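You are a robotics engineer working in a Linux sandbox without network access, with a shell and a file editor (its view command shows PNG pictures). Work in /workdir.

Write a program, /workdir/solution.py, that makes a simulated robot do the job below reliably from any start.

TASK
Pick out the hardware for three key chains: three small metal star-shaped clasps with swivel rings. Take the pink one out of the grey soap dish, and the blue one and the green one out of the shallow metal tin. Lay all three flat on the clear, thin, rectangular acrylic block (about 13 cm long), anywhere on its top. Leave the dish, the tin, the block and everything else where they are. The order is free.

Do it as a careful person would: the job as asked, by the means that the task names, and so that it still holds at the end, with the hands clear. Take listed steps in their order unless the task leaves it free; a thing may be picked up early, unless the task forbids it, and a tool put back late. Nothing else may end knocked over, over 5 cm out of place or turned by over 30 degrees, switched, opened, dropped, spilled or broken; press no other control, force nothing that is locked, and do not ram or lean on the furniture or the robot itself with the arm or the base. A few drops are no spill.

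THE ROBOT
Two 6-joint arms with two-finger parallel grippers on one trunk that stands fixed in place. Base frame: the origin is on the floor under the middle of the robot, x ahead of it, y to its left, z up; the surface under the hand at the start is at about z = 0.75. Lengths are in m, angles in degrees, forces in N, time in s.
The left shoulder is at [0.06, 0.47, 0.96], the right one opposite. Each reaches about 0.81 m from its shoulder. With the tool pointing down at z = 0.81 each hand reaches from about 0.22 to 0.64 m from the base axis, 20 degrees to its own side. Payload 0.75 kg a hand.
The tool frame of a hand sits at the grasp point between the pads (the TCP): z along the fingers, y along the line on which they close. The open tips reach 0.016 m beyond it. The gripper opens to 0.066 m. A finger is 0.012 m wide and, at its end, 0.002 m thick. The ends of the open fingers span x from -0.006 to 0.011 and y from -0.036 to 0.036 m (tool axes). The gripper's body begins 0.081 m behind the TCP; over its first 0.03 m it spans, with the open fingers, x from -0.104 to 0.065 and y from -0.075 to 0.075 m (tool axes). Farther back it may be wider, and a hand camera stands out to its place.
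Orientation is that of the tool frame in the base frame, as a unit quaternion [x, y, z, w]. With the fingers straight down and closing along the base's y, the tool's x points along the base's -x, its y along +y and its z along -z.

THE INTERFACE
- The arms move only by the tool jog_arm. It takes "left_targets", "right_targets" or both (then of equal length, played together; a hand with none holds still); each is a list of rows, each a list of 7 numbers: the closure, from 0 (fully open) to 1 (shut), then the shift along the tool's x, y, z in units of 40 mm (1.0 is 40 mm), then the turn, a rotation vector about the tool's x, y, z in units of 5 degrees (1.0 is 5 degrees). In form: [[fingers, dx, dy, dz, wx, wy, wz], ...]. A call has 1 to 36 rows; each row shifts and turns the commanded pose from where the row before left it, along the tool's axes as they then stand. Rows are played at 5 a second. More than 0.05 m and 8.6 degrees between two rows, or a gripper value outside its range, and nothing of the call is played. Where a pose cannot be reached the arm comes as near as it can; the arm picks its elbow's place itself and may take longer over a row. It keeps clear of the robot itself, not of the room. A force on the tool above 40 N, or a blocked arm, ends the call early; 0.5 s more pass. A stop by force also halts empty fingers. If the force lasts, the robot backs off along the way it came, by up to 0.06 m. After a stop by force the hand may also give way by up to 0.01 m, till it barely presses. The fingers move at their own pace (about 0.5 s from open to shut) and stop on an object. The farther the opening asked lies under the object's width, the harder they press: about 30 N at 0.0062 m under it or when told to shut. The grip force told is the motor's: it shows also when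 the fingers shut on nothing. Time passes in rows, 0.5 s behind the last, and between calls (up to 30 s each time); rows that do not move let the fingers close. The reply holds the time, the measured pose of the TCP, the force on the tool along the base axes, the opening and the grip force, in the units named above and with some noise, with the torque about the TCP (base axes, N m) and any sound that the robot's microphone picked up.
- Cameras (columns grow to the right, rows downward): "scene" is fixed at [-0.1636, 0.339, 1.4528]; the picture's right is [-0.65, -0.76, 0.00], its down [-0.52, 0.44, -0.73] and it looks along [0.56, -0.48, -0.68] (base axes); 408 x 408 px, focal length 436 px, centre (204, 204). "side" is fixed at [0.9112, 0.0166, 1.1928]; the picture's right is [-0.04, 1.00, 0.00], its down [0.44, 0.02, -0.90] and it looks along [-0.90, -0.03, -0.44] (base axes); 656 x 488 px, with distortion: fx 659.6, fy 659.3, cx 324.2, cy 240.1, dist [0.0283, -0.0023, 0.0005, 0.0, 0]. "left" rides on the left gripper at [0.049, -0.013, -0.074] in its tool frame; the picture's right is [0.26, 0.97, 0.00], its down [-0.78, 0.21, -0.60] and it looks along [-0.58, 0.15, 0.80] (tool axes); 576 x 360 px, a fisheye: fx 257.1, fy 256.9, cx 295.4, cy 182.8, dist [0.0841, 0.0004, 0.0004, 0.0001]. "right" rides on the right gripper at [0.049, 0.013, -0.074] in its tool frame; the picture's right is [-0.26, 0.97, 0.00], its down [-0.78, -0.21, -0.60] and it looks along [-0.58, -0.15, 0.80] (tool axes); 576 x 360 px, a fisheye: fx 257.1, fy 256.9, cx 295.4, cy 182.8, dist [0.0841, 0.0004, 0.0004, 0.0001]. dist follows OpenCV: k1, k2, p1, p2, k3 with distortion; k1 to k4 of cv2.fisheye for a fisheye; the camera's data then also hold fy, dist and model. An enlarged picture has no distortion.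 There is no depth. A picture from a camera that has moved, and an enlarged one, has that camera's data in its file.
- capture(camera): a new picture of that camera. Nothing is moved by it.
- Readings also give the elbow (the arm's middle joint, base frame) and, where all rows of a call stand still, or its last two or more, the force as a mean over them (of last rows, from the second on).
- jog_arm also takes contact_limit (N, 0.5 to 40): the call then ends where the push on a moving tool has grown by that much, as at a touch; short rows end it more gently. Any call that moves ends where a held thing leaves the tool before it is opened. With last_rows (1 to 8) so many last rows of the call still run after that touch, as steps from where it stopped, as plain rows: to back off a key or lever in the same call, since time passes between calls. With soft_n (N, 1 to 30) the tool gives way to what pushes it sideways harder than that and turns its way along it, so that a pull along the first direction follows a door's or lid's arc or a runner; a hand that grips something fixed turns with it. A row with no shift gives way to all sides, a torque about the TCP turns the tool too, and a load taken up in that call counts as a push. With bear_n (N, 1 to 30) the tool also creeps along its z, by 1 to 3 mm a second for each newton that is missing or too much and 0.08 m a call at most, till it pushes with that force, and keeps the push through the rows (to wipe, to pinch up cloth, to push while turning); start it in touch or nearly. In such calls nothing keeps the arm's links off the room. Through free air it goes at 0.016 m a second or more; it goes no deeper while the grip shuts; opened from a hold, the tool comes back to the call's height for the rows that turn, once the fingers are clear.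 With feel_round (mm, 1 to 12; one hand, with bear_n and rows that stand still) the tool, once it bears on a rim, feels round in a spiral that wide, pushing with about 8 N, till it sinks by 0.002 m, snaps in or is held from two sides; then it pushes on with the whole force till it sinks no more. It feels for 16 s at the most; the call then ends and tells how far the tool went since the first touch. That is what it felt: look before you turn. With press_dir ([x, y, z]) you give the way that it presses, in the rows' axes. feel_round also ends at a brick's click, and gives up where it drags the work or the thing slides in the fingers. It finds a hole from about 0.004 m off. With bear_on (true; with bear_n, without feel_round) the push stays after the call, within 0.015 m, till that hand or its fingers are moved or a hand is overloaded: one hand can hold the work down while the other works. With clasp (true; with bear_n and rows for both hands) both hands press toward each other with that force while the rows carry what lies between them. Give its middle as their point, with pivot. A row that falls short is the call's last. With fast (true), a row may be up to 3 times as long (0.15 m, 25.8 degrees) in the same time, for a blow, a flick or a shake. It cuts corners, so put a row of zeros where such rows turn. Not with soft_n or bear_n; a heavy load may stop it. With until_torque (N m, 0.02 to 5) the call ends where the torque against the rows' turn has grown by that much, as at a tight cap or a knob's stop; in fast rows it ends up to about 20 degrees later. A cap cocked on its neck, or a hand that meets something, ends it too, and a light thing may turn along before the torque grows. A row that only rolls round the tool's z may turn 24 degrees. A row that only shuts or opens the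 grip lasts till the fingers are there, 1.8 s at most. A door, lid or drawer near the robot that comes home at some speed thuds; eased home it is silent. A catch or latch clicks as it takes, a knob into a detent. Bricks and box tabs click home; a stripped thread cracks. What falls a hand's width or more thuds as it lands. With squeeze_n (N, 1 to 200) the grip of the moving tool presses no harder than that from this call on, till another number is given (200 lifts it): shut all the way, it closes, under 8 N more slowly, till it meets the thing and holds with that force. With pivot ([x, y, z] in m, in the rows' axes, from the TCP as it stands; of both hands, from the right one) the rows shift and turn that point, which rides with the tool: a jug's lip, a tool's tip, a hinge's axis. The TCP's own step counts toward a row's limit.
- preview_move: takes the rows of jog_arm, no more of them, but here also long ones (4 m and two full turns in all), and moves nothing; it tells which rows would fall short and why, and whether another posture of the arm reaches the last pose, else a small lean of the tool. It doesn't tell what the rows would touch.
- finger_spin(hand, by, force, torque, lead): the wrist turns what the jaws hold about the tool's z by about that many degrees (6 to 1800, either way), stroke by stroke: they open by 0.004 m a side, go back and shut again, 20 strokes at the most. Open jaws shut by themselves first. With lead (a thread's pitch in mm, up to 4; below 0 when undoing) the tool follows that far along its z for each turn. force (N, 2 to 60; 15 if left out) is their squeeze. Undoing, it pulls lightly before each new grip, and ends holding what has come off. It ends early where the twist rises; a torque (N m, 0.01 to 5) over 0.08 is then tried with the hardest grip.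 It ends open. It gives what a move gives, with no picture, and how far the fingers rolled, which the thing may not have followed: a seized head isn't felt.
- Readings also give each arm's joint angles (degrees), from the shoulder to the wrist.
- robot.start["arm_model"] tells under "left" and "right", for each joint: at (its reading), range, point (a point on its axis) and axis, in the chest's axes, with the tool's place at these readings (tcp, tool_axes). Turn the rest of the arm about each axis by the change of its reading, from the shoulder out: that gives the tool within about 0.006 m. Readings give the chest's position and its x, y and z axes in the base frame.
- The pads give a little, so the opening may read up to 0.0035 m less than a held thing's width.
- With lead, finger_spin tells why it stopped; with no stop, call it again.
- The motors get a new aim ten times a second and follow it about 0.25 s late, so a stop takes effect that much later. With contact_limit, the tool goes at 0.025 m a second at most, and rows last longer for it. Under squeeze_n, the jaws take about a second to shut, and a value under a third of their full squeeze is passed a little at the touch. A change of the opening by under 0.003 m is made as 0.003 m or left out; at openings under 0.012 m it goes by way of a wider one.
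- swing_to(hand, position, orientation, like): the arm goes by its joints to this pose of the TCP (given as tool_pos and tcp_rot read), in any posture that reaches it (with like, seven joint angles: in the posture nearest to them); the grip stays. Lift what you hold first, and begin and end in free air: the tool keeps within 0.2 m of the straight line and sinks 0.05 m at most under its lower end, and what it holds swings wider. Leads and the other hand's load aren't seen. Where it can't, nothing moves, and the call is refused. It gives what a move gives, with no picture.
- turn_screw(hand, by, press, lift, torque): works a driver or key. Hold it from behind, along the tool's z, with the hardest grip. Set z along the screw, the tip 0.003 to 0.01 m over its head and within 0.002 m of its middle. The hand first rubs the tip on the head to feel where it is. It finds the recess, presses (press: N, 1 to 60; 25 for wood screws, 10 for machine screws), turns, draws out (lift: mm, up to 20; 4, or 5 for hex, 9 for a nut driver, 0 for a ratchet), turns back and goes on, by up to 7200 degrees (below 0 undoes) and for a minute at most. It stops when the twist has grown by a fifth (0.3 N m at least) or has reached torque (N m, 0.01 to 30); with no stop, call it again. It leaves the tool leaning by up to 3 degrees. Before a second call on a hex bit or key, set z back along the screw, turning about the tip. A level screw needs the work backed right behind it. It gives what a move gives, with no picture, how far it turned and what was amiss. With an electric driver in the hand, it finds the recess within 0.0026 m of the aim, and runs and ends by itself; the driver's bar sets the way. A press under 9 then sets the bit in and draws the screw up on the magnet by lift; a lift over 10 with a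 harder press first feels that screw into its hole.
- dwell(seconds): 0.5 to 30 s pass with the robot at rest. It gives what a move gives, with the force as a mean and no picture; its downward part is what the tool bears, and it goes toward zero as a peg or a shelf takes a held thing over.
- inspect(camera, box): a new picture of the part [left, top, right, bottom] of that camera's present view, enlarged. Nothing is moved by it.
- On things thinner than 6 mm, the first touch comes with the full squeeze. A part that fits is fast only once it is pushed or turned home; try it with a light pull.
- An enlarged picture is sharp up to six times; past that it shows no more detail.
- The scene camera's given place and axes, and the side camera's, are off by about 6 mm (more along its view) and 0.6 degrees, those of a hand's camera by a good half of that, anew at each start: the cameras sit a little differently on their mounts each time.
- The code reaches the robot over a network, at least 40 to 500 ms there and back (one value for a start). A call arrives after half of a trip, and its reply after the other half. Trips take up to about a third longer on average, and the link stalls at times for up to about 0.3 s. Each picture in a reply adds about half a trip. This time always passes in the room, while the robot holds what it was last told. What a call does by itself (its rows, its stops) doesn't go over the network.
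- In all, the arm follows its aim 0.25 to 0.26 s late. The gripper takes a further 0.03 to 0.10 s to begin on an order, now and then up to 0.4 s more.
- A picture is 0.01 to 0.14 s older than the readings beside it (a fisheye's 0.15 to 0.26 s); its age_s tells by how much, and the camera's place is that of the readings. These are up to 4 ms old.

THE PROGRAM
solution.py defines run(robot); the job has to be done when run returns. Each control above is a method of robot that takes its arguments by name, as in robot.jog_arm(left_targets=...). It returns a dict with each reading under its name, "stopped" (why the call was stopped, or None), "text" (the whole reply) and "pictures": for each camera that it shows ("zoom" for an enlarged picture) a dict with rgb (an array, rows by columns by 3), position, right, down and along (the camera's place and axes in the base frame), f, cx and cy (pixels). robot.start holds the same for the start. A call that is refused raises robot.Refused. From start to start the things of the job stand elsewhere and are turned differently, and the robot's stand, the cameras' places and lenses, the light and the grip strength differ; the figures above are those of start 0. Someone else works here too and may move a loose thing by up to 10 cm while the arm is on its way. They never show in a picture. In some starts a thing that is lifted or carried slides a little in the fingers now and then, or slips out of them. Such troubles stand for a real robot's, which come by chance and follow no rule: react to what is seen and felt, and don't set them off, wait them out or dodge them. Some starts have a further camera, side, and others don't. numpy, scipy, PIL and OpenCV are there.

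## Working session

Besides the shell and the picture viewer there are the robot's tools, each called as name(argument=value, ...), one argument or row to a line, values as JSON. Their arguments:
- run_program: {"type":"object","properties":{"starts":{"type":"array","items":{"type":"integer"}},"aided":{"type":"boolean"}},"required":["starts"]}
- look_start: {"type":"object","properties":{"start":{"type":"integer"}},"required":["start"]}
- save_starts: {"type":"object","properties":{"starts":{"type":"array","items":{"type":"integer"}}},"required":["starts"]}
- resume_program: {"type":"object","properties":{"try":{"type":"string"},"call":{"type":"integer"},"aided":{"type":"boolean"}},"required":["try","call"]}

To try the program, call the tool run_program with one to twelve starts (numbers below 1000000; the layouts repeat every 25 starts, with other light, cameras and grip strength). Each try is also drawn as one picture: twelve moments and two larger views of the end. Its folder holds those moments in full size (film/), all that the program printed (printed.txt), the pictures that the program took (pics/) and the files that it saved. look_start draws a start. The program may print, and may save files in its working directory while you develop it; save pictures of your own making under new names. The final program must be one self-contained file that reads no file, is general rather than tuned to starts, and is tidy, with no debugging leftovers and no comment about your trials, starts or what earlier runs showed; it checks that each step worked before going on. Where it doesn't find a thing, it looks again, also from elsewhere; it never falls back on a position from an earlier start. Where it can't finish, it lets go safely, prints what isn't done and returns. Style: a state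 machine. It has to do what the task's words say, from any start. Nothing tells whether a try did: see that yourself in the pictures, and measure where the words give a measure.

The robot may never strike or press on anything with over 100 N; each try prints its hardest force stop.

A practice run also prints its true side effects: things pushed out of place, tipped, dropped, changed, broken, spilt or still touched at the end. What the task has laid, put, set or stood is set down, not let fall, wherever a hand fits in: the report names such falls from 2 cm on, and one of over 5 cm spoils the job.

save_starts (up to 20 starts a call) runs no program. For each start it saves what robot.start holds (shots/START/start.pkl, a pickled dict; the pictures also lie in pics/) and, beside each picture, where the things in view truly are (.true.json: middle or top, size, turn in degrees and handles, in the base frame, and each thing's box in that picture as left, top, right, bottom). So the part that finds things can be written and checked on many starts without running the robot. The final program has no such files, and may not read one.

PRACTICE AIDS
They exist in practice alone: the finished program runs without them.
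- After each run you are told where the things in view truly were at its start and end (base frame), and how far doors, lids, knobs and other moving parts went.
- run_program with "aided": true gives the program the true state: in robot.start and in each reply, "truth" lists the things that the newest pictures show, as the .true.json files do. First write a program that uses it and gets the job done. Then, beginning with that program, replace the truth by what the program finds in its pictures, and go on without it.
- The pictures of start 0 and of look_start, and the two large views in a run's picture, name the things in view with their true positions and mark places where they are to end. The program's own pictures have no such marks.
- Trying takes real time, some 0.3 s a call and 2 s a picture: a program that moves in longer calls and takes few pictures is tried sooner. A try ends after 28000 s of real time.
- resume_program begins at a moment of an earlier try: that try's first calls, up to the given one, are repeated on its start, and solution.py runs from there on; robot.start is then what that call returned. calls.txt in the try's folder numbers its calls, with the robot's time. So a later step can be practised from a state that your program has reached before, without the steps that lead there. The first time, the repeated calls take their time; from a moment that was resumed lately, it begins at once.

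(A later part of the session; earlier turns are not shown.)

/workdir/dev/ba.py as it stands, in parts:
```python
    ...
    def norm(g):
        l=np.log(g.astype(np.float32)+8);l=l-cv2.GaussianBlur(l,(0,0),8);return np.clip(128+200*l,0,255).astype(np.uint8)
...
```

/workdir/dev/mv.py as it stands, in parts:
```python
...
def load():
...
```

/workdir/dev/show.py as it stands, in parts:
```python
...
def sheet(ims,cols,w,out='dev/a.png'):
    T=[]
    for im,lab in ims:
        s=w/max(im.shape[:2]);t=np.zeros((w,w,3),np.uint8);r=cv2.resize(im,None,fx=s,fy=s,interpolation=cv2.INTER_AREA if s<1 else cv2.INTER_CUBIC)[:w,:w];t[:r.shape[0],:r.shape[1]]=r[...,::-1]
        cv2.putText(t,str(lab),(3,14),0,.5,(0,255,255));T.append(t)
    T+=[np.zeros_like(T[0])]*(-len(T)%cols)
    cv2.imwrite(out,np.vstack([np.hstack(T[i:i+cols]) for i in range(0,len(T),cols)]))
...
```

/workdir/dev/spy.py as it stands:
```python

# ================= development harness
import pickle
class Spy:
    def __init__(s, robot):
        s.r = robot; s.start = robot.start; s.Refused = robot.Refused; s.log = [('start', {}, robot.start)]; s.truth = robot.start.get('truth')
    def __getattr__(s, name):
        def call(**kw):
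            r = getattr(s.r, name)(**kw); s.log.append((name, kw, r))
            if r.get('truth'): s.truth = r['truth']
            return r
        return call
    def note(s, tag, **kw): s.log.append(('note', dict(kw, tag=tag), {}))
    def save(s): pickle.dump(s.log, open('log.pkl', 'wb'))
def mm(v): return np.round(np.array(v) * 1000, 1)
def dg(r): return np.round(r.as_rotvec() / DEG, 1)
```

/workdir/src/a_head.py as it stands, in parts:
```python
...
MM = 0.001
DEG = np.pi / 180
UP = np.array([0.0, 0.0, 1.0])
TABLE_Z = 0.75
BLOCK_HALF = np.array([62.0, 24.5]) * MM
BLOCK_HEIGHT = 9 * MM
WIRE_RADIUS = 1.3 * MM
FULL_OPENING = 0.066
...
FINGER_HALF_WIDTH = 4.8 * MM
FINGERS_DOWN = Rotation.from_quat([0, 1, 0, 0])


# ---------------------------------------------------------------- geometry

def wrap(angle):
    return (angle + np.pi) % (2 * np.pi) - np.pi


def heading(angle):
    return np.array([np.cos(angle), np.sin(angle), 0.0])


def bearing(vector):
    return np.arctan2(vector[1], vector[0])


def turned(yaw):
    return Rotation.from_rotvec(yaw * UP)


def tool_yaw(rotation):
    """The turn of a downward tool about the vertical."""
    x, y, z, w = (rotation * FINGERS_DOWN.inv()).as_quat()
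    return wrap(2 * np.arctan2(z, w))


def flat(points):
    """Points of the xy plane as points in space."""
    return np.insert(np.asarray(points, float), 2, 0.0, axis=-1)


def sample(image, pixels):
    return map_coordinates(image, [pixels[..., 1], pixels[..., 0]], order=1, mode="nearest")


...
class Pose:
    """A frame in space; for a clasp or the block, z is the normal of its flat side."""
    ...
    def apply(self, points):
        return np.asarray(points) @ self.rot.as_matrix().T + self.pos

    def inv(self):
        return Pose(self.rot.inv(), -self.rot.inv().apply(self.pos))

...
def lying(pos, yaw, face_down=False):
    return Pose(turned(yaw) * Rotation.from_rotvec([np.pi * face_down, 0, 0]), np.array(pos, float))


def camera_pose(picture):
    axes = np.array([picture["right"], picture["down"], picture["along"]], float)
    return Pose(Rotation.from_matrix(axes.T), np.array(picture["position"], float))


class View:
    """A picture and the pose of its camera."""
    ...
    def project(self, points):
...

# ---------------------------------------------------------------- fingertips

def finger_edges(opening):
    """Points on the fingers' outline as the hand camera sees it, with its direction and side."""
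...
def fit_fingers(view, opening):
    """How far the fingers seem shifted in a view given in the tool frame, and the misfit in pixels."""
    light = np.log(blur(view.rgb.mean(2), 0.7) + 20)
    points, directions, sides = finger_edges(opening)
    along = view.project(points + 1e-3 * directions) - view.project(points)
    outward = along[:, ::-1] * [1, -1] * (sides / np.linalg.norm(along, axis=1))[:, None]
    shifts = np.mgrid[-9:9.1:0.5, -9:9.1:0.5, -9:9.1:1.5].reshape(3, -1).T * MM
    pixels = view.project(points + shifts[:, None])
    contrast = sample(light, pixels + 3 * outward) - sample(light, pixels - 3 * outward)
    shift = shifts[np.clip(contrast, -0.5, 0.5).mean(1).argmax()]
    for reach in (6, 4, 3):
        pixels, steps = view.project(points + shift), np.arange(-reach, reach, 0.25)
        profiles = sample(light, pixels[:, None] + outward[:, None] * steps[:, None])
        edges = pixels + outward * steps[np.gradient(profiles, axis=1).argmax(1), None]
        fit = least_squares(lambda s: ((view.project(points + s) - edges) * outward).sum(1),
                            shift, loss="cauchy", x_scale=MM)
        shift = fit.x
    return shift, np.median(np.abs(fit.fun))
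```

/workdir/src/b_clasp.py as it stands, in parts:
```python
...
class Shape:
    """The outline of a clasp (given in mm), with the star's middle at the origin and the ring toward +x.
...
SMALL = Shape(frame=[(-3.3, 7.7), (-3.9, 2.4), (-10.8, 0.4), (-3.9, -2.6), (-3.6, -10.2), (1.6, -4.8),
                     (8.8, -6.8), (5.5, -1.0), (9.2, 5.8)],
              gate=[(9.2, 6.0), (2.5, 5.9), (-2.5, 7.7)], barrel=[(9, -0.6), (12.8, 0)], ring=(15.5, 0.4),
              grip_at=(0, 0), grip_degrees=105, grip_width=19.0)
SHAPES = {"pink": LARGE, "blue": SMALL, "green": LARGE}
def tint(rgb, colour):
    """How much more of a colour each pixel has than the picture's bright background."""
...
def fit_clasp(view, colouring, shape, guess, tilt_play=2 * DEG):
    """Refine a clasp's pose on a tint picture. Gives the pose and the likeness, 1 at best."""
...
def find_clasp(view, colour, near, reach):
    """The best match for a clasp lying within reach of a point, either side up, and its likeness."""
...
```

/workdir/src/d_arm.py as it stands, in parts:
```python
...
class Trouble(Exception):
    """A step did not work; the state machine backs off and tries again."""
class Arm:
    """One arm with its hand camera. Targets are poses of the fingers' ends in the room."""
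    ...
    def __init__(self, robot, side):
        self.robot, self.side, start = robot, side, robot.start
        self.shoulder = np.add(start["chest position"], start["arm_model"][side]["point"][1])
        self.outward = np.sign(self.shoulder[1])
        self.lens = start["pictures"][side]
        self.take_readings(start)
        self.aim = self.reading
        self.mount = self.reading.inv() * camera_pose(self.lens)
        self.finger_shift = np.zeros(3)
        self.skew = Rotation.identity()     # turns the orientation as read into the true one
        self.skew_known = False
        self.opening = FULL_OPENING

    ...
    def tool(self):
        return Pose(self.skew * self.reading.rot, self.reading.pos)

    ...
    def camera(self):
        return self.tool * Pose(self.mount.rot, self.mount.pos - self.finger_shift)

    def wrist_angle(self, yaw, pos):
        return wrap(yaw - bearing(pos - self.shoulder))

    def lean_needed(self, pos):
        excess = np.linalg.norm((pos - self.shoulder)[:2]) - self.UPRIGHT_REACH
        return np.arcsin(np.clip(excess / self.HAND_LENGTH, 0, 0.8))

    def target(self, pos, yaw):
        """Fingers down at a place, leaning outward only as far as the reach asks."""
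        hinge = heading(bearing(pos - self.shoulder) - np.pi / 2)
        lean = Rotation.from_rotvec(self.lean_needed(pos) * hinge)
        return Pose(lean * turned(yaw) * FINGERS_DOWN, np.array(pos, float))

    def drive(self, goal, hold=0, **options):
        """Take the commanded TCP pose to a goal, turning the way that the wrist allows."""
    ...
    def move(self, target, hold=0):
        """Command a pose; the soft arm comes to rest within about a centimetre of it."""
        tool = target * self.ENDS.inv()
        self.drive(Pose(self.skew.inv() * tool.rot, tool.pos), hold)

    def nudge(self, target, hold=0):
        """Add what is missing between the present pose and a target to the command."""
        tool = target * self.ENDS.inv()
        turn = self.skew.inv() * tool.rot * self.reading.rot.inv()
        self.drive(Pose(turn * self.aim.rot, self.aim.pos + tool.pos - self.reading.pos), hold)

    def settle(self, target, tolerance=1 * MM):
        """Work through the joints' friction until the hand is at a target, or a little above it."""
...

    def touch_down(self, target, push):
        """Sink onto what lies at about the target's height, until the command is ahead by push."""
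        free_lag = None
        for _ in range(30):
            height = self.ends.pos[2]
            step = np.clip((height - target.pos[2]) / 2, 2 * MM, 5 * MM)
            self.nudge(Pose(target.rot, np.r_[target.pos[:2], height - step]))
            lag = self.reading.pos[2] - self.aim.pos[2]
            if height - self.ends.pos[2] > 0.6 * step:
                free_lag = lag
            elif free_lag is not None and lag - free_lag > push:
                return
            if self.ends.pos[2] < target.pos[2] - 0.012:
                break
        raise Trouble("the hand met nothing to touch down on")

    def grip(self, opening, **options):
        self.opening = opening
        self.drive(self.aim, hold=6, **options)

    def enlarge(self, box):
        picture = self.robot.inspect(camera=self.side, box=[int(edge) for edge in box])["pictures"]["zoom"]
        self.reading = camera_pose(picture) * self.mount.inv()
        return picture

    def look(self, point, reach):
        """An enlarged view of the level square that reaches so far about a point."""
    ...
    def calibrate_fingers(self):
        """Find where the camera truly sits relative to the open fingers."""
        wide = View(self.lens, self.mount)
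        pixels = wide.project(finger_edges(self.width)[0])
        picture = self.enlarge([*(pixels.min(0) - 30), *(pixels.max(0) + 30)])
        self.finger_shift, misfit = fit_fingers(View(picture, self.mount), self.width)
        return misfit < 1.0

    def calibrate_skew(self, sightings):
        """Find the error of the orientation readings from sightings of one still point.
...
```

View /workdir/dev/a.png

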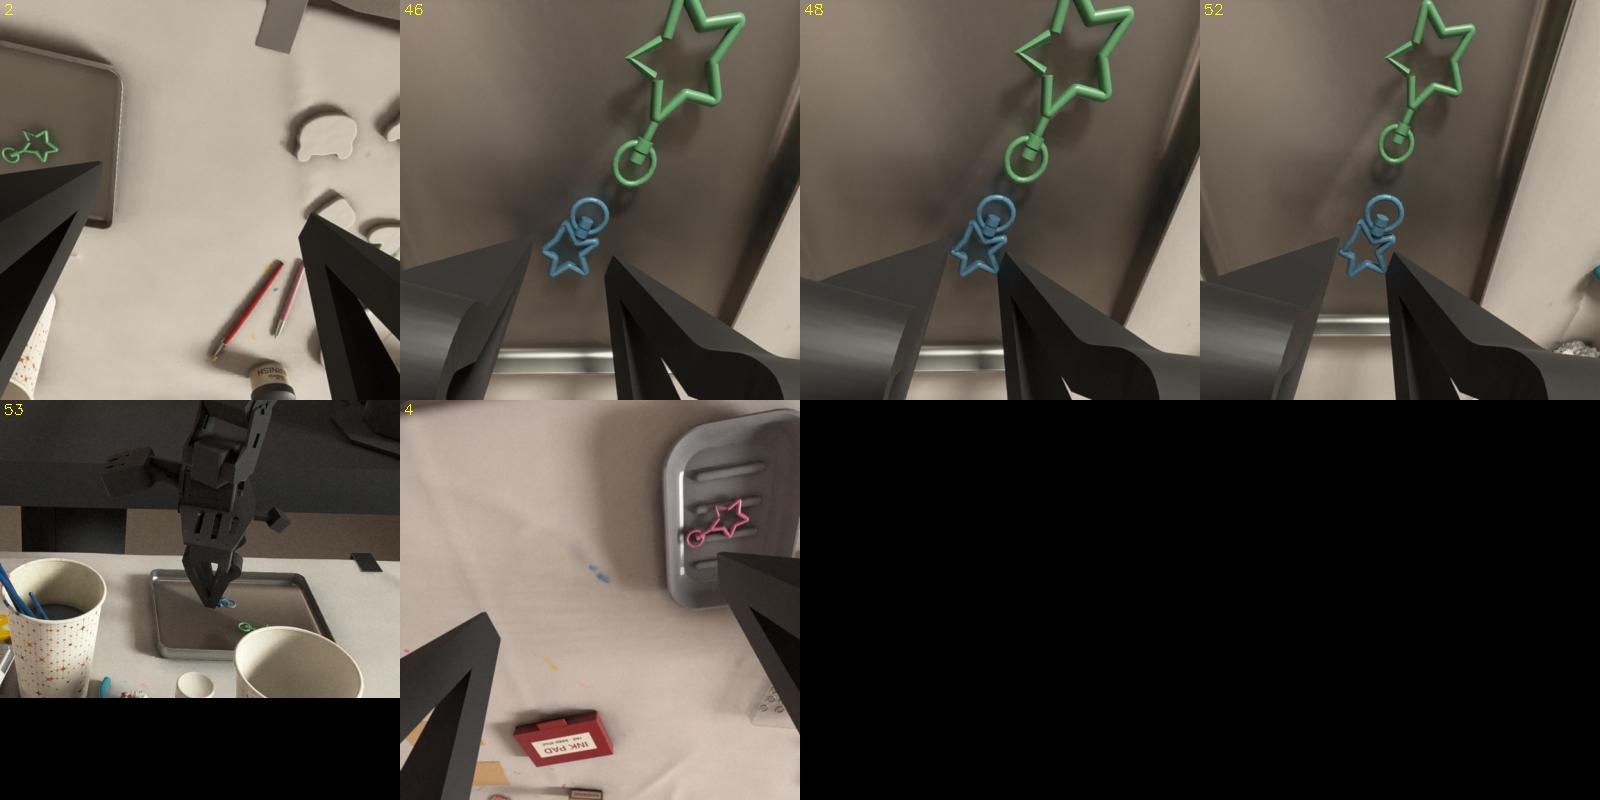

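```bash
cd /workdir; cat > dev/t9.py <<'E'
import pickle,sys
sys.path.insert(0,'dev');from show import sheet
exec(open('src/a_head.py').read()+open('src/b_clasp.py').read())
L=pickle.load(open('runs/007_start0/log.pkl','rb'));st=L[0][2];ims=[]
for i,h,w in((2,'left',.0659),(6,'left',.0659),(21,'left',.0659),(41,'left',.0301),(46,'left',.0294),(48,'left',.0202),(4,'right',.0659),(97,'right',.0253)):
    mount=Pose(Rotation.from_quat(st[h+'_tcp_rot']),np.array(st[h+'_tool_pos'])).inv()*camera_pose(st['pictures'][h])
    v=View(L[i][2]['pictures']['zoom'],mount);s,m=fit_fingers(v,w);print(i,np.round(s*1000,1),m,v.rgb.shape)
    if i in(2,4): s0=s
    uv=v.project(finger_edges(w)[0]+s0);lo=np.maximum(uv.min(0).astype(int)-30,0);hi=uv.max(0).astype(int)+30;k=780/(hi-lo).max()
    im=cv2.resize((255*(v.rgb[lo[1]:hi[1],lo[0]:hi[0]]/255)**.6).astype(np.uint8),None,fx=k,fy=k,interpolation=cv2.INTER_CUBIC)
    for u in uv: cv2.circle(im,tuple(((u-lo+.5)*k-.5).round().astype(int)),1,(255,255,0),-1)
    if i in (2,41,48,97): ims.append((im,i))
sheet(ims,2,780)
E
python3 dev/t9.py
```

```text
2 [-2.5  1.8 -0.3] 0.6497945478365963 (576, 576, 3)
6 [-3.4  2.8  1.7] 0.26032585485343357 (576, 576, 3)
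21 [-3.5  2.8  1.8] 0.5677501357856969 (576, 576, 3)
41 [-3.5  2.8  1.9] 0.22136322121846233 (576, 576, 3)
46 [-5.   2.6  1. ] 0.4358802998497936 (576, 576, 3)
48 [-3.9  2.2 -4.4] 0.4537606489839225 (576, 576, 3)
4 [ 1.2  0.6 -6.5] 0.6418722027245385 (576, 576, 3)
97 [  3.8   2.2 -12.5] 0.8332029294078557 (576, 576, 3)
```

View /workdir/dev/a.png

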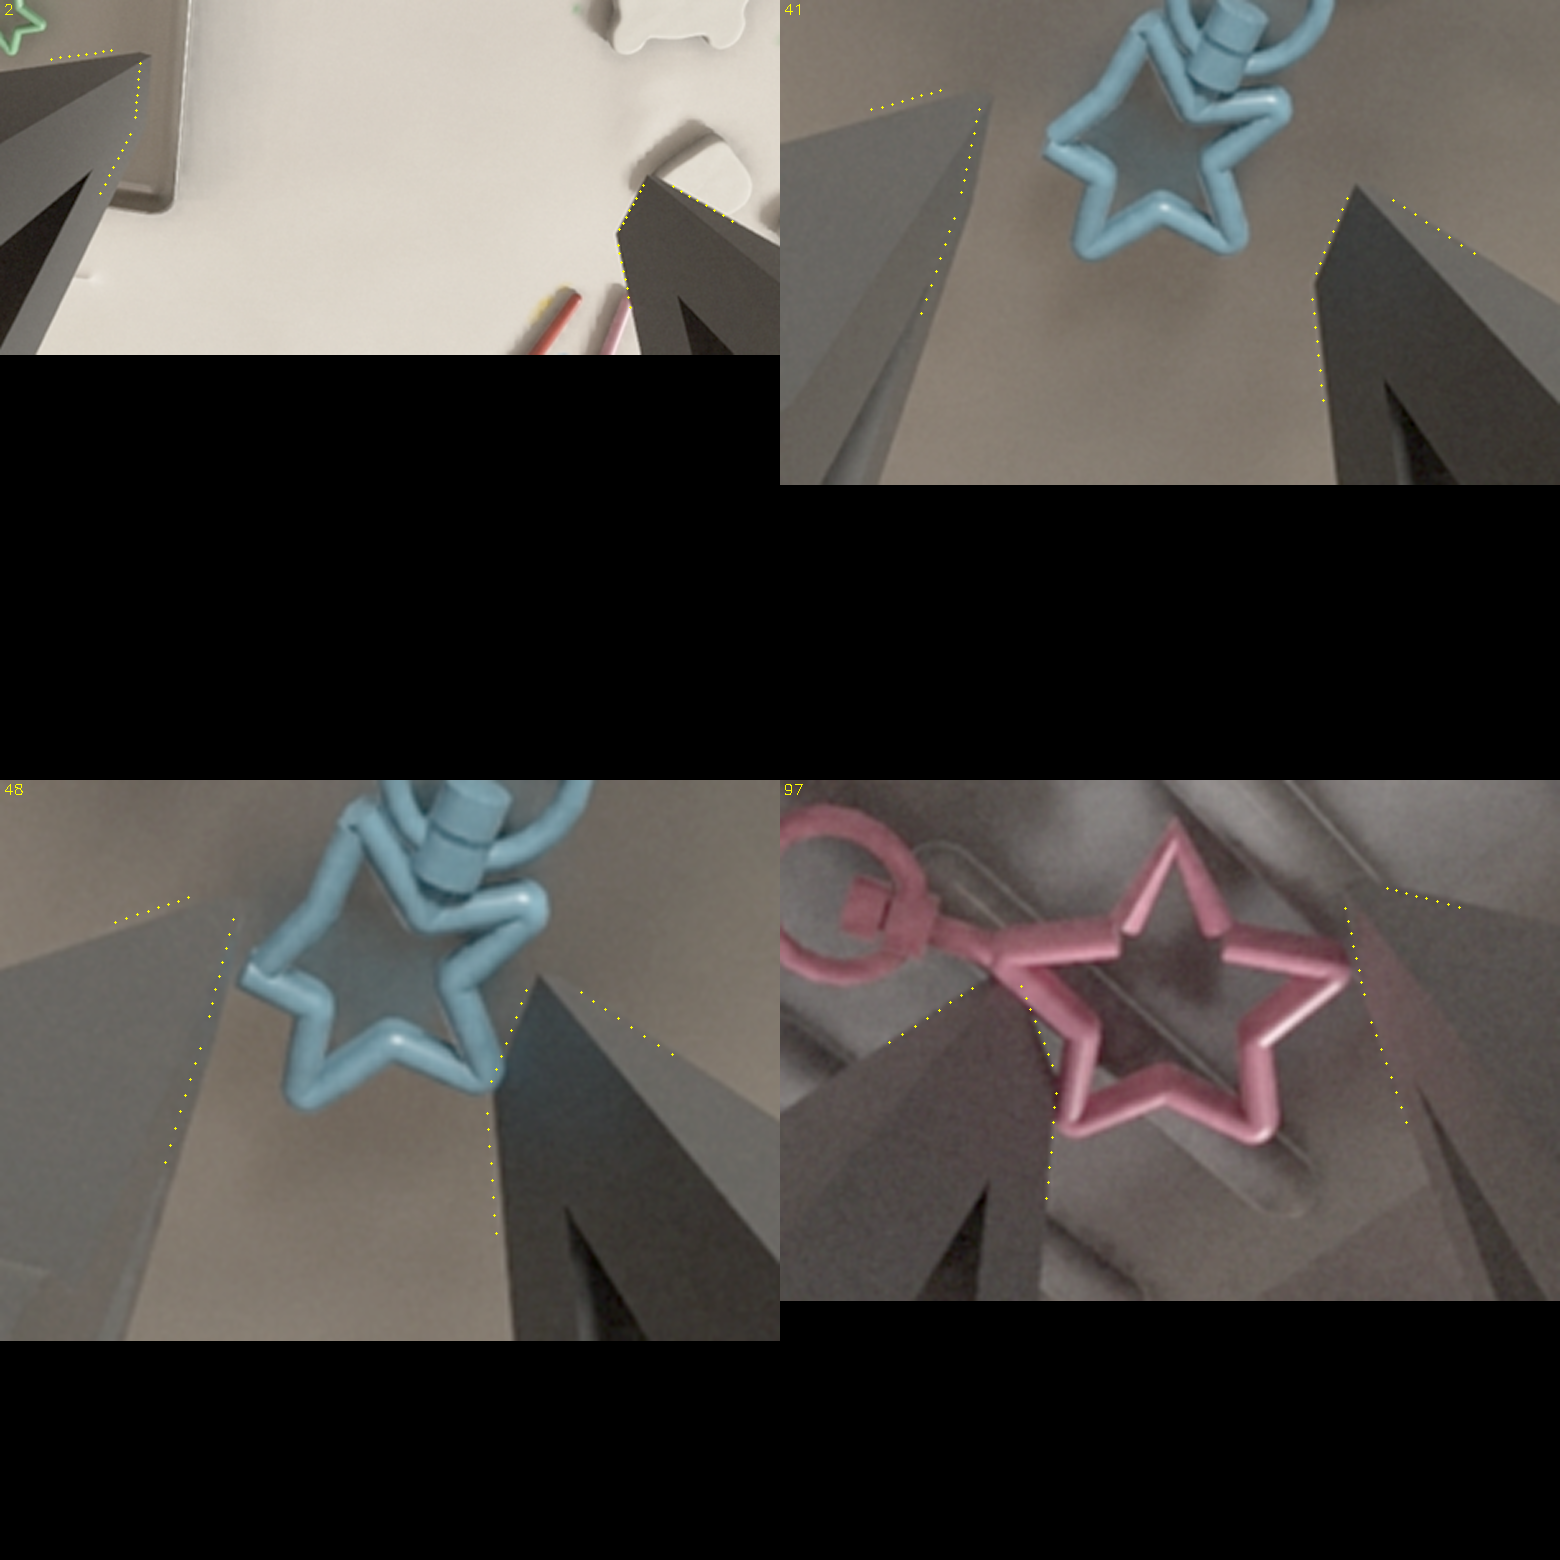

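```bash
cd /workdir; python3 - <<'E'
s=open('src/a_head.py').read()
s=s.replace('''    """How far the fingers seem shifted in a view given in the tool frame, and the misfit in pixels."""''','''    """How far the fingers seem shifted in a view given in the tool frame, and how well they stand out."""''')
a=s.index("    pixels = view.project(points + shifts[:, None])"); 
s=s[:a]+'''
    def contrast(pixels):
        return sample(light, pixels + 3 * outward) - sample(light, pixels - 3 * outward)

    shift = shifts[np.clip(contrast(view.project(points + shifts[:, None])), -0.8, 0.8).mean(1).argmax()]
    for reach in (6, 4, 3):
        pixels, steps = view.project(points + shift), np.arange(-reach, reach, 0.25)
        profiles = sample(light, pixels[:, None] + outward[:, None] * steps[:, None])
        edges = pixels + outward * steps[np.gradient(profiles, axis=1).argmax(1), None]
        shift = least_squares(lambda s: ((view.project(points + s) - edges) * outward).sum(1),
                              shift, loss="cauchy", x_scale=MM).x
    return shift, np.percentile(contrast(view.project(points + shift)), 15)

'''
open('src/a_head.py','w').write(s)
s=open('src/d_arm.py').read()
s=s.replace('''        self.finger_shift = np.zeros(3)
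''','''        self.finger_shift, self.finger_contrast = np.zeros(3), 0.0
''')
s=s.replace('''        self.finger_shift, misfit = fit_fingers(View(picture, self.mount), self.width)
        return misfit < 1.0
''','''        shift, contrast = fit_fingers(View(picture, self.mount), self.width)
        if contrast > self.finger_contrast:
            self.finger_shift, self.finger_contrast = shift, contrast
''')
a=s.index("    def touch_down("); b=s.index("    def grip(")
s=s[:a]+'''    def touch_down(self, target, push):
        """Sink onto what lies at about the target's height, until the command is ahead by push."""
        free_lag, stalled = None, False
        for _ in range(30):
            here = self.ends
            step = np.clip((here.pos[2] - target.pos[2]) / 2, 2 * MM, 5 * MM)
            course = here if stalled else target
            self.nudge(Pose(course.rot, np.r_[course.pos[:2], here.pos[2] - step]))
            lag = self.reading.pos[2] - self.aim.pos[2]
            if here.pos[2] - self.ends.pos[2] > 0.6 * step:
                free_lag, stalled = lag, False
            elif free_lag is not None:
                if stalled and lag - free_lag > push:
                    return
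                stalled = True
            if self.ends.pos[2] < target.pos[2] - 0.012:
                break
        raise Trouble("the hand met nothing to touch down on")

    def lift_off(self):
        """Leave a surface by the shoulder alone; its slack would let the other joints drag the fingers."""
        swing = Rotation.from_rotvec(3.5 * DEG * self.hinge(self.aim.pos))
        self.drive(Pose(swing, self.shoulder - swing.apply(self.shoulder)) * self.aim)

'''+s[b:]
s=s.replace('''    def target(self, pos, yaw):
        """Fingers down at a place, leaning outward only as far as the reach asks."""
        hinge = heading(bearing(pos - self.shoulder) - np.pi / 2)
        lean = Rotation.from_rotvec(self.lean_needed(pos) * hinge)
''','''    def hinge(self, pos):
        return heading(bearing(pos - self.shoulder) - np.pi / 2)

    def target(self, pos, yaw):
        """Fingers down at a place, leaning outward only as far as the reach asks."""
        lean = Rotation.from_rotvec(self.lean_needed(pos) * self.hinge(pos))
''')
s=s.replace('''    def lean_needed(self, pos):''','''    def wrist_allows(self, yaw, pos):
        return abs(self.wrist_angle(yaw - self.skew.as_rotvec()[2], pos)) < (160 if self.skew_known else 150) * DEG

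    def lean_needed(self, pos):''')
open('src/d_arm.py','w').write(s)
E
cat > src/e_job.py <<'E'

# ---------------------------------------------------------------- planning

def body_overhang(yaw):
    """How far the gripper's body stands out from the fingers on the side away from the robot."""
    return max(0.104 * np.cos(yaw), 0.075 * abs(np.sin(yaw)) + 0.02 * abs(np.cos(yaw)), -0.065 * np.cos(yaw))


def grip_yaws(arm, grip):
    """The hand's turns that close along a grip's axis, the one with the least overhang first."""
    yaws = [wrap(grip.yaw + quarter) for quarter in (np.pi / 2, -np.pi / 2)]
    return sorted((yaw for yaw in yaws if arm.wrist_allows(yaw, grip.pos)), key=np.cos)


def edge_margin(points):
    """How far points, given in the block's frame, keep inside its top."""
    return (BLOCK_HALF - np.abs(points[..., :2])).min((-1, -2))


def plan_place(arm, shape, held, block, laid):
    """Where on the block to lay a held clasp: the fingers' place in the block's frame, and their turn.

    The large clasps go to the ends and the small one into the middle, clear of the edges and
    of the clasps already laid, with the gripper's body kept toward the robot.
    """
    half_gap = shape.grip_width / 2 + RELEASE_GAP + 3 * MM
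    fingers = flat([(x, y) for x in (-FINGER_HALF_WIDTH, FINGER_HALF_WIDTH) for y in (-half_gap, half_gap)])
    others = [pose.apply(SHAPES[colour].points[::12])[:, :2] for colour, pose in laid.items()]
    spots = flat(np.mgrid[-56:56.1:2, -16:16.1:2].reshape(2, -1).T * MM)
    best_score, best = -np.inf, None
    for turn in np.arange(0, 360, 8) * DEG:
        hand = turned(turn) * FINGERS_DOWN
        outline = spots[:, None] + hand.apply(held.apply(shape.hull))
        margins = edge_margin(outline)
        from_middle = np.abs(outline[..., 0])
        own_part = MIDDLE_HALF - from_middle.max(1) if shape is SMALL else from_middle.min(1) - MIDDLE_HALF
        margins = np.minimum(margins, own_part + 3 * MM)
        for index in np.argsort(-margins)[:24]:
            margin, pos, yaw = min(margins[index], 6 * MM), block.apply(spots[index]), block.yaw + turn
            if not arm.wrist_allows(yaw, pos):
                continue
            own = np.r_[outline[index], spots[index] + hand.apply(fingers)][:, None, :2]
            for other in others:
                margin = min(margin, np.linalg.norm(own - other, axis=-1).min() + MM)
            score = (margin - 0.02 * arm.lean_needed(pos) - 0.004 * np.linalg.norm(pos - arm.shoulder)
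                     - 0.3 * max(pos[0] + body_overhang(yaw) - block.pos[0] - 0.09, 0)
                     - 0.0003 * abs(arm.wrist_angle(yaw, pos) - arm.wrist_angle(tool_yaw(arm.tool.rot), arm.tool.pos)))
            if score > best_score:
                best_score, best = score, (spots[index], turn)
    return best


# ---------------------------------------------------------------- the job

class Job:
    """The state machine: each state does one step, checks it and returns the next state."""

    def __init__(self, robot):
        self.robot = robot
        self.left, self.right = Arm(robot, "left"), Arm(robot, "right")
        self.arm = None             # the arm at work; the other one is parked
        self.colour = None          # the clasp being worked on
        self.clasps = {}            # colour: where it was last seen
        self.laid = {}              # colour: its pose in the block's frame, for those seen to lie well
        self.block = None           # pose of the middle of the block's top
        self.held = None            # pose of the held clasp relative to the fingers' ends
        self.carry_z = None
        self.tries = dict.fromkeys(SHAPES, 0)

    def run(self):
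        state = self.set_up
        while state:
            try:
                state = state()
            except (Trouble, self.robot.Refused) as trouble:
                print(f"{state.__name__}, {self.colour} clasp: {trouble}")
                state = self.back_off if state != self.finish else None

    @property
    def shape(self):
        return SHAPES[self.colour]

    # ---- shared moves and looks

    def rise(self):
        ends = self.arm.ends
        if ends.pos[2] < TRAVEL_Z - 0.03:
            self.arm.move(self.arm.target(np.r_[ends.pos[:2], TRAVEL_Z], tool_yaw(ends.rot)))

    def park(self, arm):
        arm.opening = FULL_OPENING
        arm.move(arm.target(np.array([0.3, 0.38 * arm.outward, TRAVEL_Z]), 0), hold=2)

    def use(self, arm):
        if self.arm not in (None, arm):
            self.rise()
            self.park(self.arm)
        self.arm = arm

    def nearest_arm(self, pos):
        return min((self.left, self.right), key=lambda arm: np.linalg.norm(pos - arm.shoulder))

    def survey(self, spot, reach, yaw=0.0):
        """Look down on a spot from a height that clears everything on the table."""
        self.rise()
        if not self.held:
            self.arm.opening = FULL_OPENING
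        self.arm.move(self.arm.target(np.r_[(spot - 0.03 * heading(yaw))[:2], TRAVEL_Z], yaw), hold=2)
        return self.arm.look(spot, reach)

    def see_clasp(self, near, reach):
        pose, likeness = find_clasp(self.arm.look(near, reach + Shape.HALF), self.colour, near, reach)
        if likeness < GOOD_LIKENESS:
            raise Trouble("the clasp is not where it was")
        return pose

    def note_clasp(self, pose):
        self.clasps[self.colour] = lying(pose.pos, pose.yaw, pose.face_down)
        return self.clasps[self.colour]

    def grip_target(self, height):
        """The hand's pose above the clasp, by the half turn nearer to the present one."""
        grip, yaw = self.clasps[self.colour] * self.shape.grip, tool_yaw(self.arm.tool.rot)
        return self.arm.target(grip.pos + height * UP, yaw + wrap(2 * (grip.yaw + np.pi / 2 - yaw)) / 2)

    def check_hold(self):
        if self.arm.width < 0.6 * self.shape.grip_width:
            self.clasps[self.colour], self.held = self.arm.ends * self.held, None
            raise Trouble("the clasp is not in the fingers")

    def see_held(self, view):
        """Renew the clasp's pose in the fingers, where it may have slid."""
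        pose, likeness = fit_clasp(view, tint(view.rgb, self.colour), self.shape, self.arm.ends * self.held, 15 * DEG)
        if likeness > GOOD_LIKENESS:
            self.held = self.arm.ends.inv() * pose

    def note_laid(self, view):
        """Find which clasps lie flat and well inside the block's top."""
        self.laid = {}
        for colour, shape in SHAPES.items():
            if self.held and colour == self.colour:
                continue
            pose, likeness = find_clasp(view, colour, self.block.pos + WIRE_RADIUS * UP, 0.075)
            if likeness > GOOD_LIKENESS:
                pose = self.block.inv() * onto_plane(view, pose, self.block.pos[2] + WIRE_RADIUS)
                self.clasps[colour] = self.block * pose
                if edge_margin(pose.pos[None]) > 7 * MM and edge_margin(pose.apply(shape.hull)) > -4 * MM:
                    self.laid[colour] = pose

    def sight(self):
        """Come down over the clasp through several views, which give its place and the arm's skew."""
        arm, clasp = self.arm, self.clasps[self.colour]
        yaws = grip_yaws(arm, clasp * self.shape.grip)
        yaw = yaws[(self.tries[self.colour] - 1) // 2 % len(yaws)]
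        self.rise()
        arm.opening = self.shape.grip_width + 2 * GRIP_GAP
        arm.move(arm.target(np.r_[clasp.pos[:2], TRAVEL_Z], yaw))
        sightings = []
        for sideways, height in ((0, 0.11), (0.035, 0.075), (-0.035, 0.075), (0, 0.055), (0, 0.027)):
            arm.move(arm.target(clasp.pos + sideways * heading(yaw + np.pi / 2) + height * UP, yaw), hold=2)
            clasp = self.note_clasp(self.see_clasp(clasp.pos, 0.025 if sightings else 0.055))
            sightings.append((arm.reading, arm.camera.inv().apply(clasp.pos)))
        in_hand = arm.tool.inv() * clasp
        place = arm.calibrate_skew(sightings)
        self.note_clasp(Pose((arm.tool * in_hand).rot, place))

    # ---- states

    def set_up(self):
        """Part the arms and calibrate each camera on its fingers, against a bright background."""
        for arm in (self.left, self.right):
            self.park(arm)
        for arm in (self.left, self.right):
            for yaw in np.array([0, 20, -20, 40, -40, 60]) * DEG * arm.outward:
                arm.move(arm.target(arm.ends.pos, yaw), hold=2)
                arm.calibrate_fingers()
                if arm.finger_contrast > 0.7:
                    break
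            print('fingers', arm.side, mm(arm.finger_shift), arm.finger_contrast, yaw)
        return self.choose

    def choose(self):
        waiting = [colour for colour in ORDER if colour not in self.laid and self.tries[colour] < MAX_TRIES]
        if not waiting:
            return self.finish
        self.colour = waiting[0]
        self.tries[self.colour] += 1
        return self.search

    def search(self):
        """Find the clasp: first where it was last seen, then along the table."""
        last = self.clasps.get(self.colour)
        spots = [last.pos] if last else []
        for spot, yaw in [(spot, 0.0) for spot in spots] + LOOKOUTS:
            spot = np.r_[spot[:2], TABLE_Z + 8 * MM]
            self.use(self.nearest_arm(spot))
            view = self.survey(spot, 0.15, yaw)
            pose, likeness = find_clasp(view, self.colour, spot, 0.125)
            print('search', self.colour, spot, round(likeness, 2), mm(pose.pos))
            if likeness > GOOD_LIKENESS:
                self.note_clasp(onto_plane(view, pose, spot[2]))
                self.use(self.nearest_arm(pose.pos))
                if not self.arm.skew_known:
                    self.sight()
                return self.find_block
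        raise Trouble("the clasp was not found")

    def find_block(self):
        """Find the block, and the clasps on it: first where it was last seen, then along the table."""
        spots = [(self.block.pos, 0.0)] if self.block else []
        for spot, yaw in spots + sorted(LOOKOUTS, key=lambda lookout: abs(lookout[0][1])):
            spot = np.r_[spot[:2], TABLE_Z + BLOCK_HEIGHT]
            if self.arm.lean_needed(spot) > 30 * DEG:
                continue
            view = self.survey(spot, 0.17, yaw)
            block = self.locate_block(view, lying(spot, 0), 0.12, np.pi / 2)
            if block:
                self.block = block
                self.note_laid(view)
                return self.carry if self.held else self.choose if self.colour in self.laid else self.grip
        raise Trouble("the block was not found")

    def grip(self):
        """Set the fingers down on both sides of the star and close them."""
        arm = self.arm
        self.sight()
        arm.settle(self.grip_target(0.012))
        arm.drive(arm.aim, hold=1)
        clasp = self.note_clasp(self.see_clasp(self.clasps[self.colour].pos, 0.012))
        arm.touch_down(self.grip_target(-WIRE_RADIUS), 2.5 * MM)
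        miss = (arm.ends.inv() * self.see_clasp(clasp.pos, 0.012) * self.shape.grip).pos
        print('grip', self.colour, 'skew', dg(arm.skew), 'yaw', round(tool_yaw(arm.tool.rot) / DEG), 'miss', mm(miss))
        if abs(miss[0]) > 3 * MM or abs(miss[1]) > GRIP_GAP or miss[2] > 2.5 * MM:
            raise Trouble("the fingers did not come down beside the star")
        self.held = arm.ends.inv() * clasp
        arm.grip(0, squeeze_n=SQUEEZE)
        self.check_hold()
        return self.lift

    def lift(self):
        """Raise the clasp just over the rim of what it lay in."""
        arm, ends = self.arm, self.arm.ends
        self.carry_z = max(ends.pos[2], TABLE_Z + 5 * MM) + 0.026
        arm.lift_off()
        arm.settle(Pose(ends.rot, np.r_[ends.pos[:2], self.carry_z]), 5 * MM)
        self.check_hold()
        arm.drive(arm.aim, hold=1)
        self.see_held(arm.look(arm.ends.pos, 0.045))
        print('held', arm.width, mm((self.held * self.shape.grip).pos), np.round(self.held.rot.apply(UP)[:2] / DEG))
        return self.carry

    def carry(self):
        """Carry the clasp low to a free place over the block, and look at both from there."""
        arm = self.arm
        spot, turn = plan_place(arm, self.shape, self.held, self.block, self.laid)
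        goal, yaw = np.r_[self.block.apply(spot)[:2], self.carry_z], self.block.yaw + turn
        begin = arm.ends.pos
        wrists = arm.wrist_angle(tool_yaw(arm.tool.rot), begin), arm.wrist_angle(yaw, goal)
        if begin[2] > self.carry_z + 0.03:
            arm.move(arm.target(np.r_[goal[:2], begin[2]], yaw))
            arm.move(arm.target(goal + 0.01 * UP, yaw))
        else:
            for share in np.linspace(0, 1, int(np.linalg.norm(goal - begin) / 0.05) + 2)[1:]:
                pos = np.r_[(begin + share * (goal - begin))[:2], self.carry_z]
                arm.nudge(arm.target(pos, bearing(pos - arm.shoulder) + wrists[0] + share * (wrists[1] - wrists[0])))
                self.check_hold()
        for _ in range(3):
            self.place = arm.target(self.block.apply(spot), self.block.yaw + turn)
            arm.settle(Pose(self.place.rot, self.place.pos + 0.02 * UP), 2 * MM)
            arm.drive(arm.aim, hold=1)
            self.check_hold()
            view = arm.look((self.block.pos + arm.ends.pos) / 2, 0.085)
            block = self.locate_block(view, self.block, 0.02, 10 * DEG)
            if not block:
                return self.find_block
            shift, self.block = np.linalg.norm(block.apply(spot) - self.place.pos), block
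            before = self.held
            self.see_held(view)
            spot = spot + (turned(turn) * FINGERS_DOWN).apply(before.pos - self.held.pos) * [1, 1, 0]
            self.place = arm.target(self.block.apply(spot), self.block.yaw + turn)
            print('place', mm(spot), round(turn / DEG), 'yaw', round(wrap(yaw) / DEG), 'lean', round(arm.lean_needed(goal) / DEG), 'shift', mm(shift))
            if shift < 6 * MM:
                return self.lay
        return self.find_block

    def lay(self):
        """Set the clasp down, let go and leave it."""
        arm = self.arm
        arm.touch_down(self.place, 1.5 * MM)
        self.check_hold()
        self.let_go()
        return self.find_block

    def let_go(self):
        arm = self.arm
        self.clasps[self.colour], self.held = arm.ends * self.held, None
        arm.grip(arm.width + 2 * RELEASE_GAP)
        ends = arm.ends
        arm.lift_off()
        arm.nudge(Pose(ends.rot, ends.pos + 0.03 * UP))

    def back_off(self):
        """After trouble, get clear of the table and start over with what is left to do."""
        return self.choose

    def finish(self):
        if self.arm:
            self.rise()
            self.park(self.arm)
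        missing = [colour for colour in ORDER if colour not in self.laid]
        print("Not on the block: " + ", ".join(missing) if missing else "All three clasps lie on the block.")


def run(robot):
    Job(robot).run()
E
python3 - <<'E'
s=open('/workdir/src/a_head.py').read()
s=s.replace('''FINGERS_DOWN = Rotation.from_quat([0, 1, 0, 0])
''','''FINGERS_DOWN = Rotation.from_quat([0, 1, 0, 0])

ORDER = ("green", "blue", "pink")
MAX_TRIES = 7                   # for each clasp
GOOD_LIKENESS = 0.62
TRAVEL_Z = TABLE_Z + 0.22       # the fingers' ends pass over everything at this height
GRIP_GAP = 5.5 * MM             # beside the star before closing, on each side
RELEASE_GAP = 3.5 * MM
SQUEEZE = 12                    # N
MIDDLE_HALF = 19 * MM           # the part of the block kept for the small clasp

# Spots on the table to look at, each with a turn of the hand; those near the robot come first.
LOOKOUTS = [(np.array([x, y]), yaw * DEG)
            for x, yaw in ((0.32, 0), (0.45, 0), (0.3, 180)) for y in (0.18, -0.18, 0.0, 0.36, -0.36)]
''')
s=s.replace('''# ---------------------------------------------------------------- fingertips''','''def onto_plane(view, pose, height):
    """A flat thing's pose, moved along its line of sight to a known height."""
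    ray = pose.pos - view.camera.pos
    return lying(view.camera.pos + ray * (height - view.camera.pos[2]) / ray[2], pose.yaw, pose.face_down)


# ---------------------------------------------------------------- fingertips''')
open('/workdir/src/a_head.py','w').write(s)
E
cat > dev/aid1.py <<'E'
def _locate(self, view, guess, reach, play):
    t=[t for t in self.robot.truth if t['name']=='acrylic block'] 
    if t: self.tb=t[0]
    elif not hasattr(self,'tb'): self.tb=[t for t in self.robot.start['truth'] if t['name']=='acrylic block'][0]
    t=self.tb;c=t.get('top') or t['centre'];yaw=t['yaw']*DEG
    if self.block: yaw=self.block.yaw+wrap(2*(yaw-self.block.yaw))/2
    self.robot.note('block',index=len(self.robot.log)-1,cam=(view.camera.rot.as_quat(),view.camera.pos),guess=(guess.pos,guess.yaw),reach=reach,play=play,true=(c[0],c[1],yaw),side=self.arm.side,width=self.arm.width,tool=(self.arm.tool.rot.as_quat(),self.arm.tool.pos))
    return lying([c[0],c[1],.759],yaw)
Job.locate_block=_locate
def run(robot):
    robot=Spy(robot)
    try: Job(robot).run()
    finally: robot.save()
E
cat src/a_head.py src/b_clasp.py src/d_arm.py src/e_job.py dev/spy.py dev/aid1.py > solution.py; python3 -c "import solution"
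```

```text
(no output)
```

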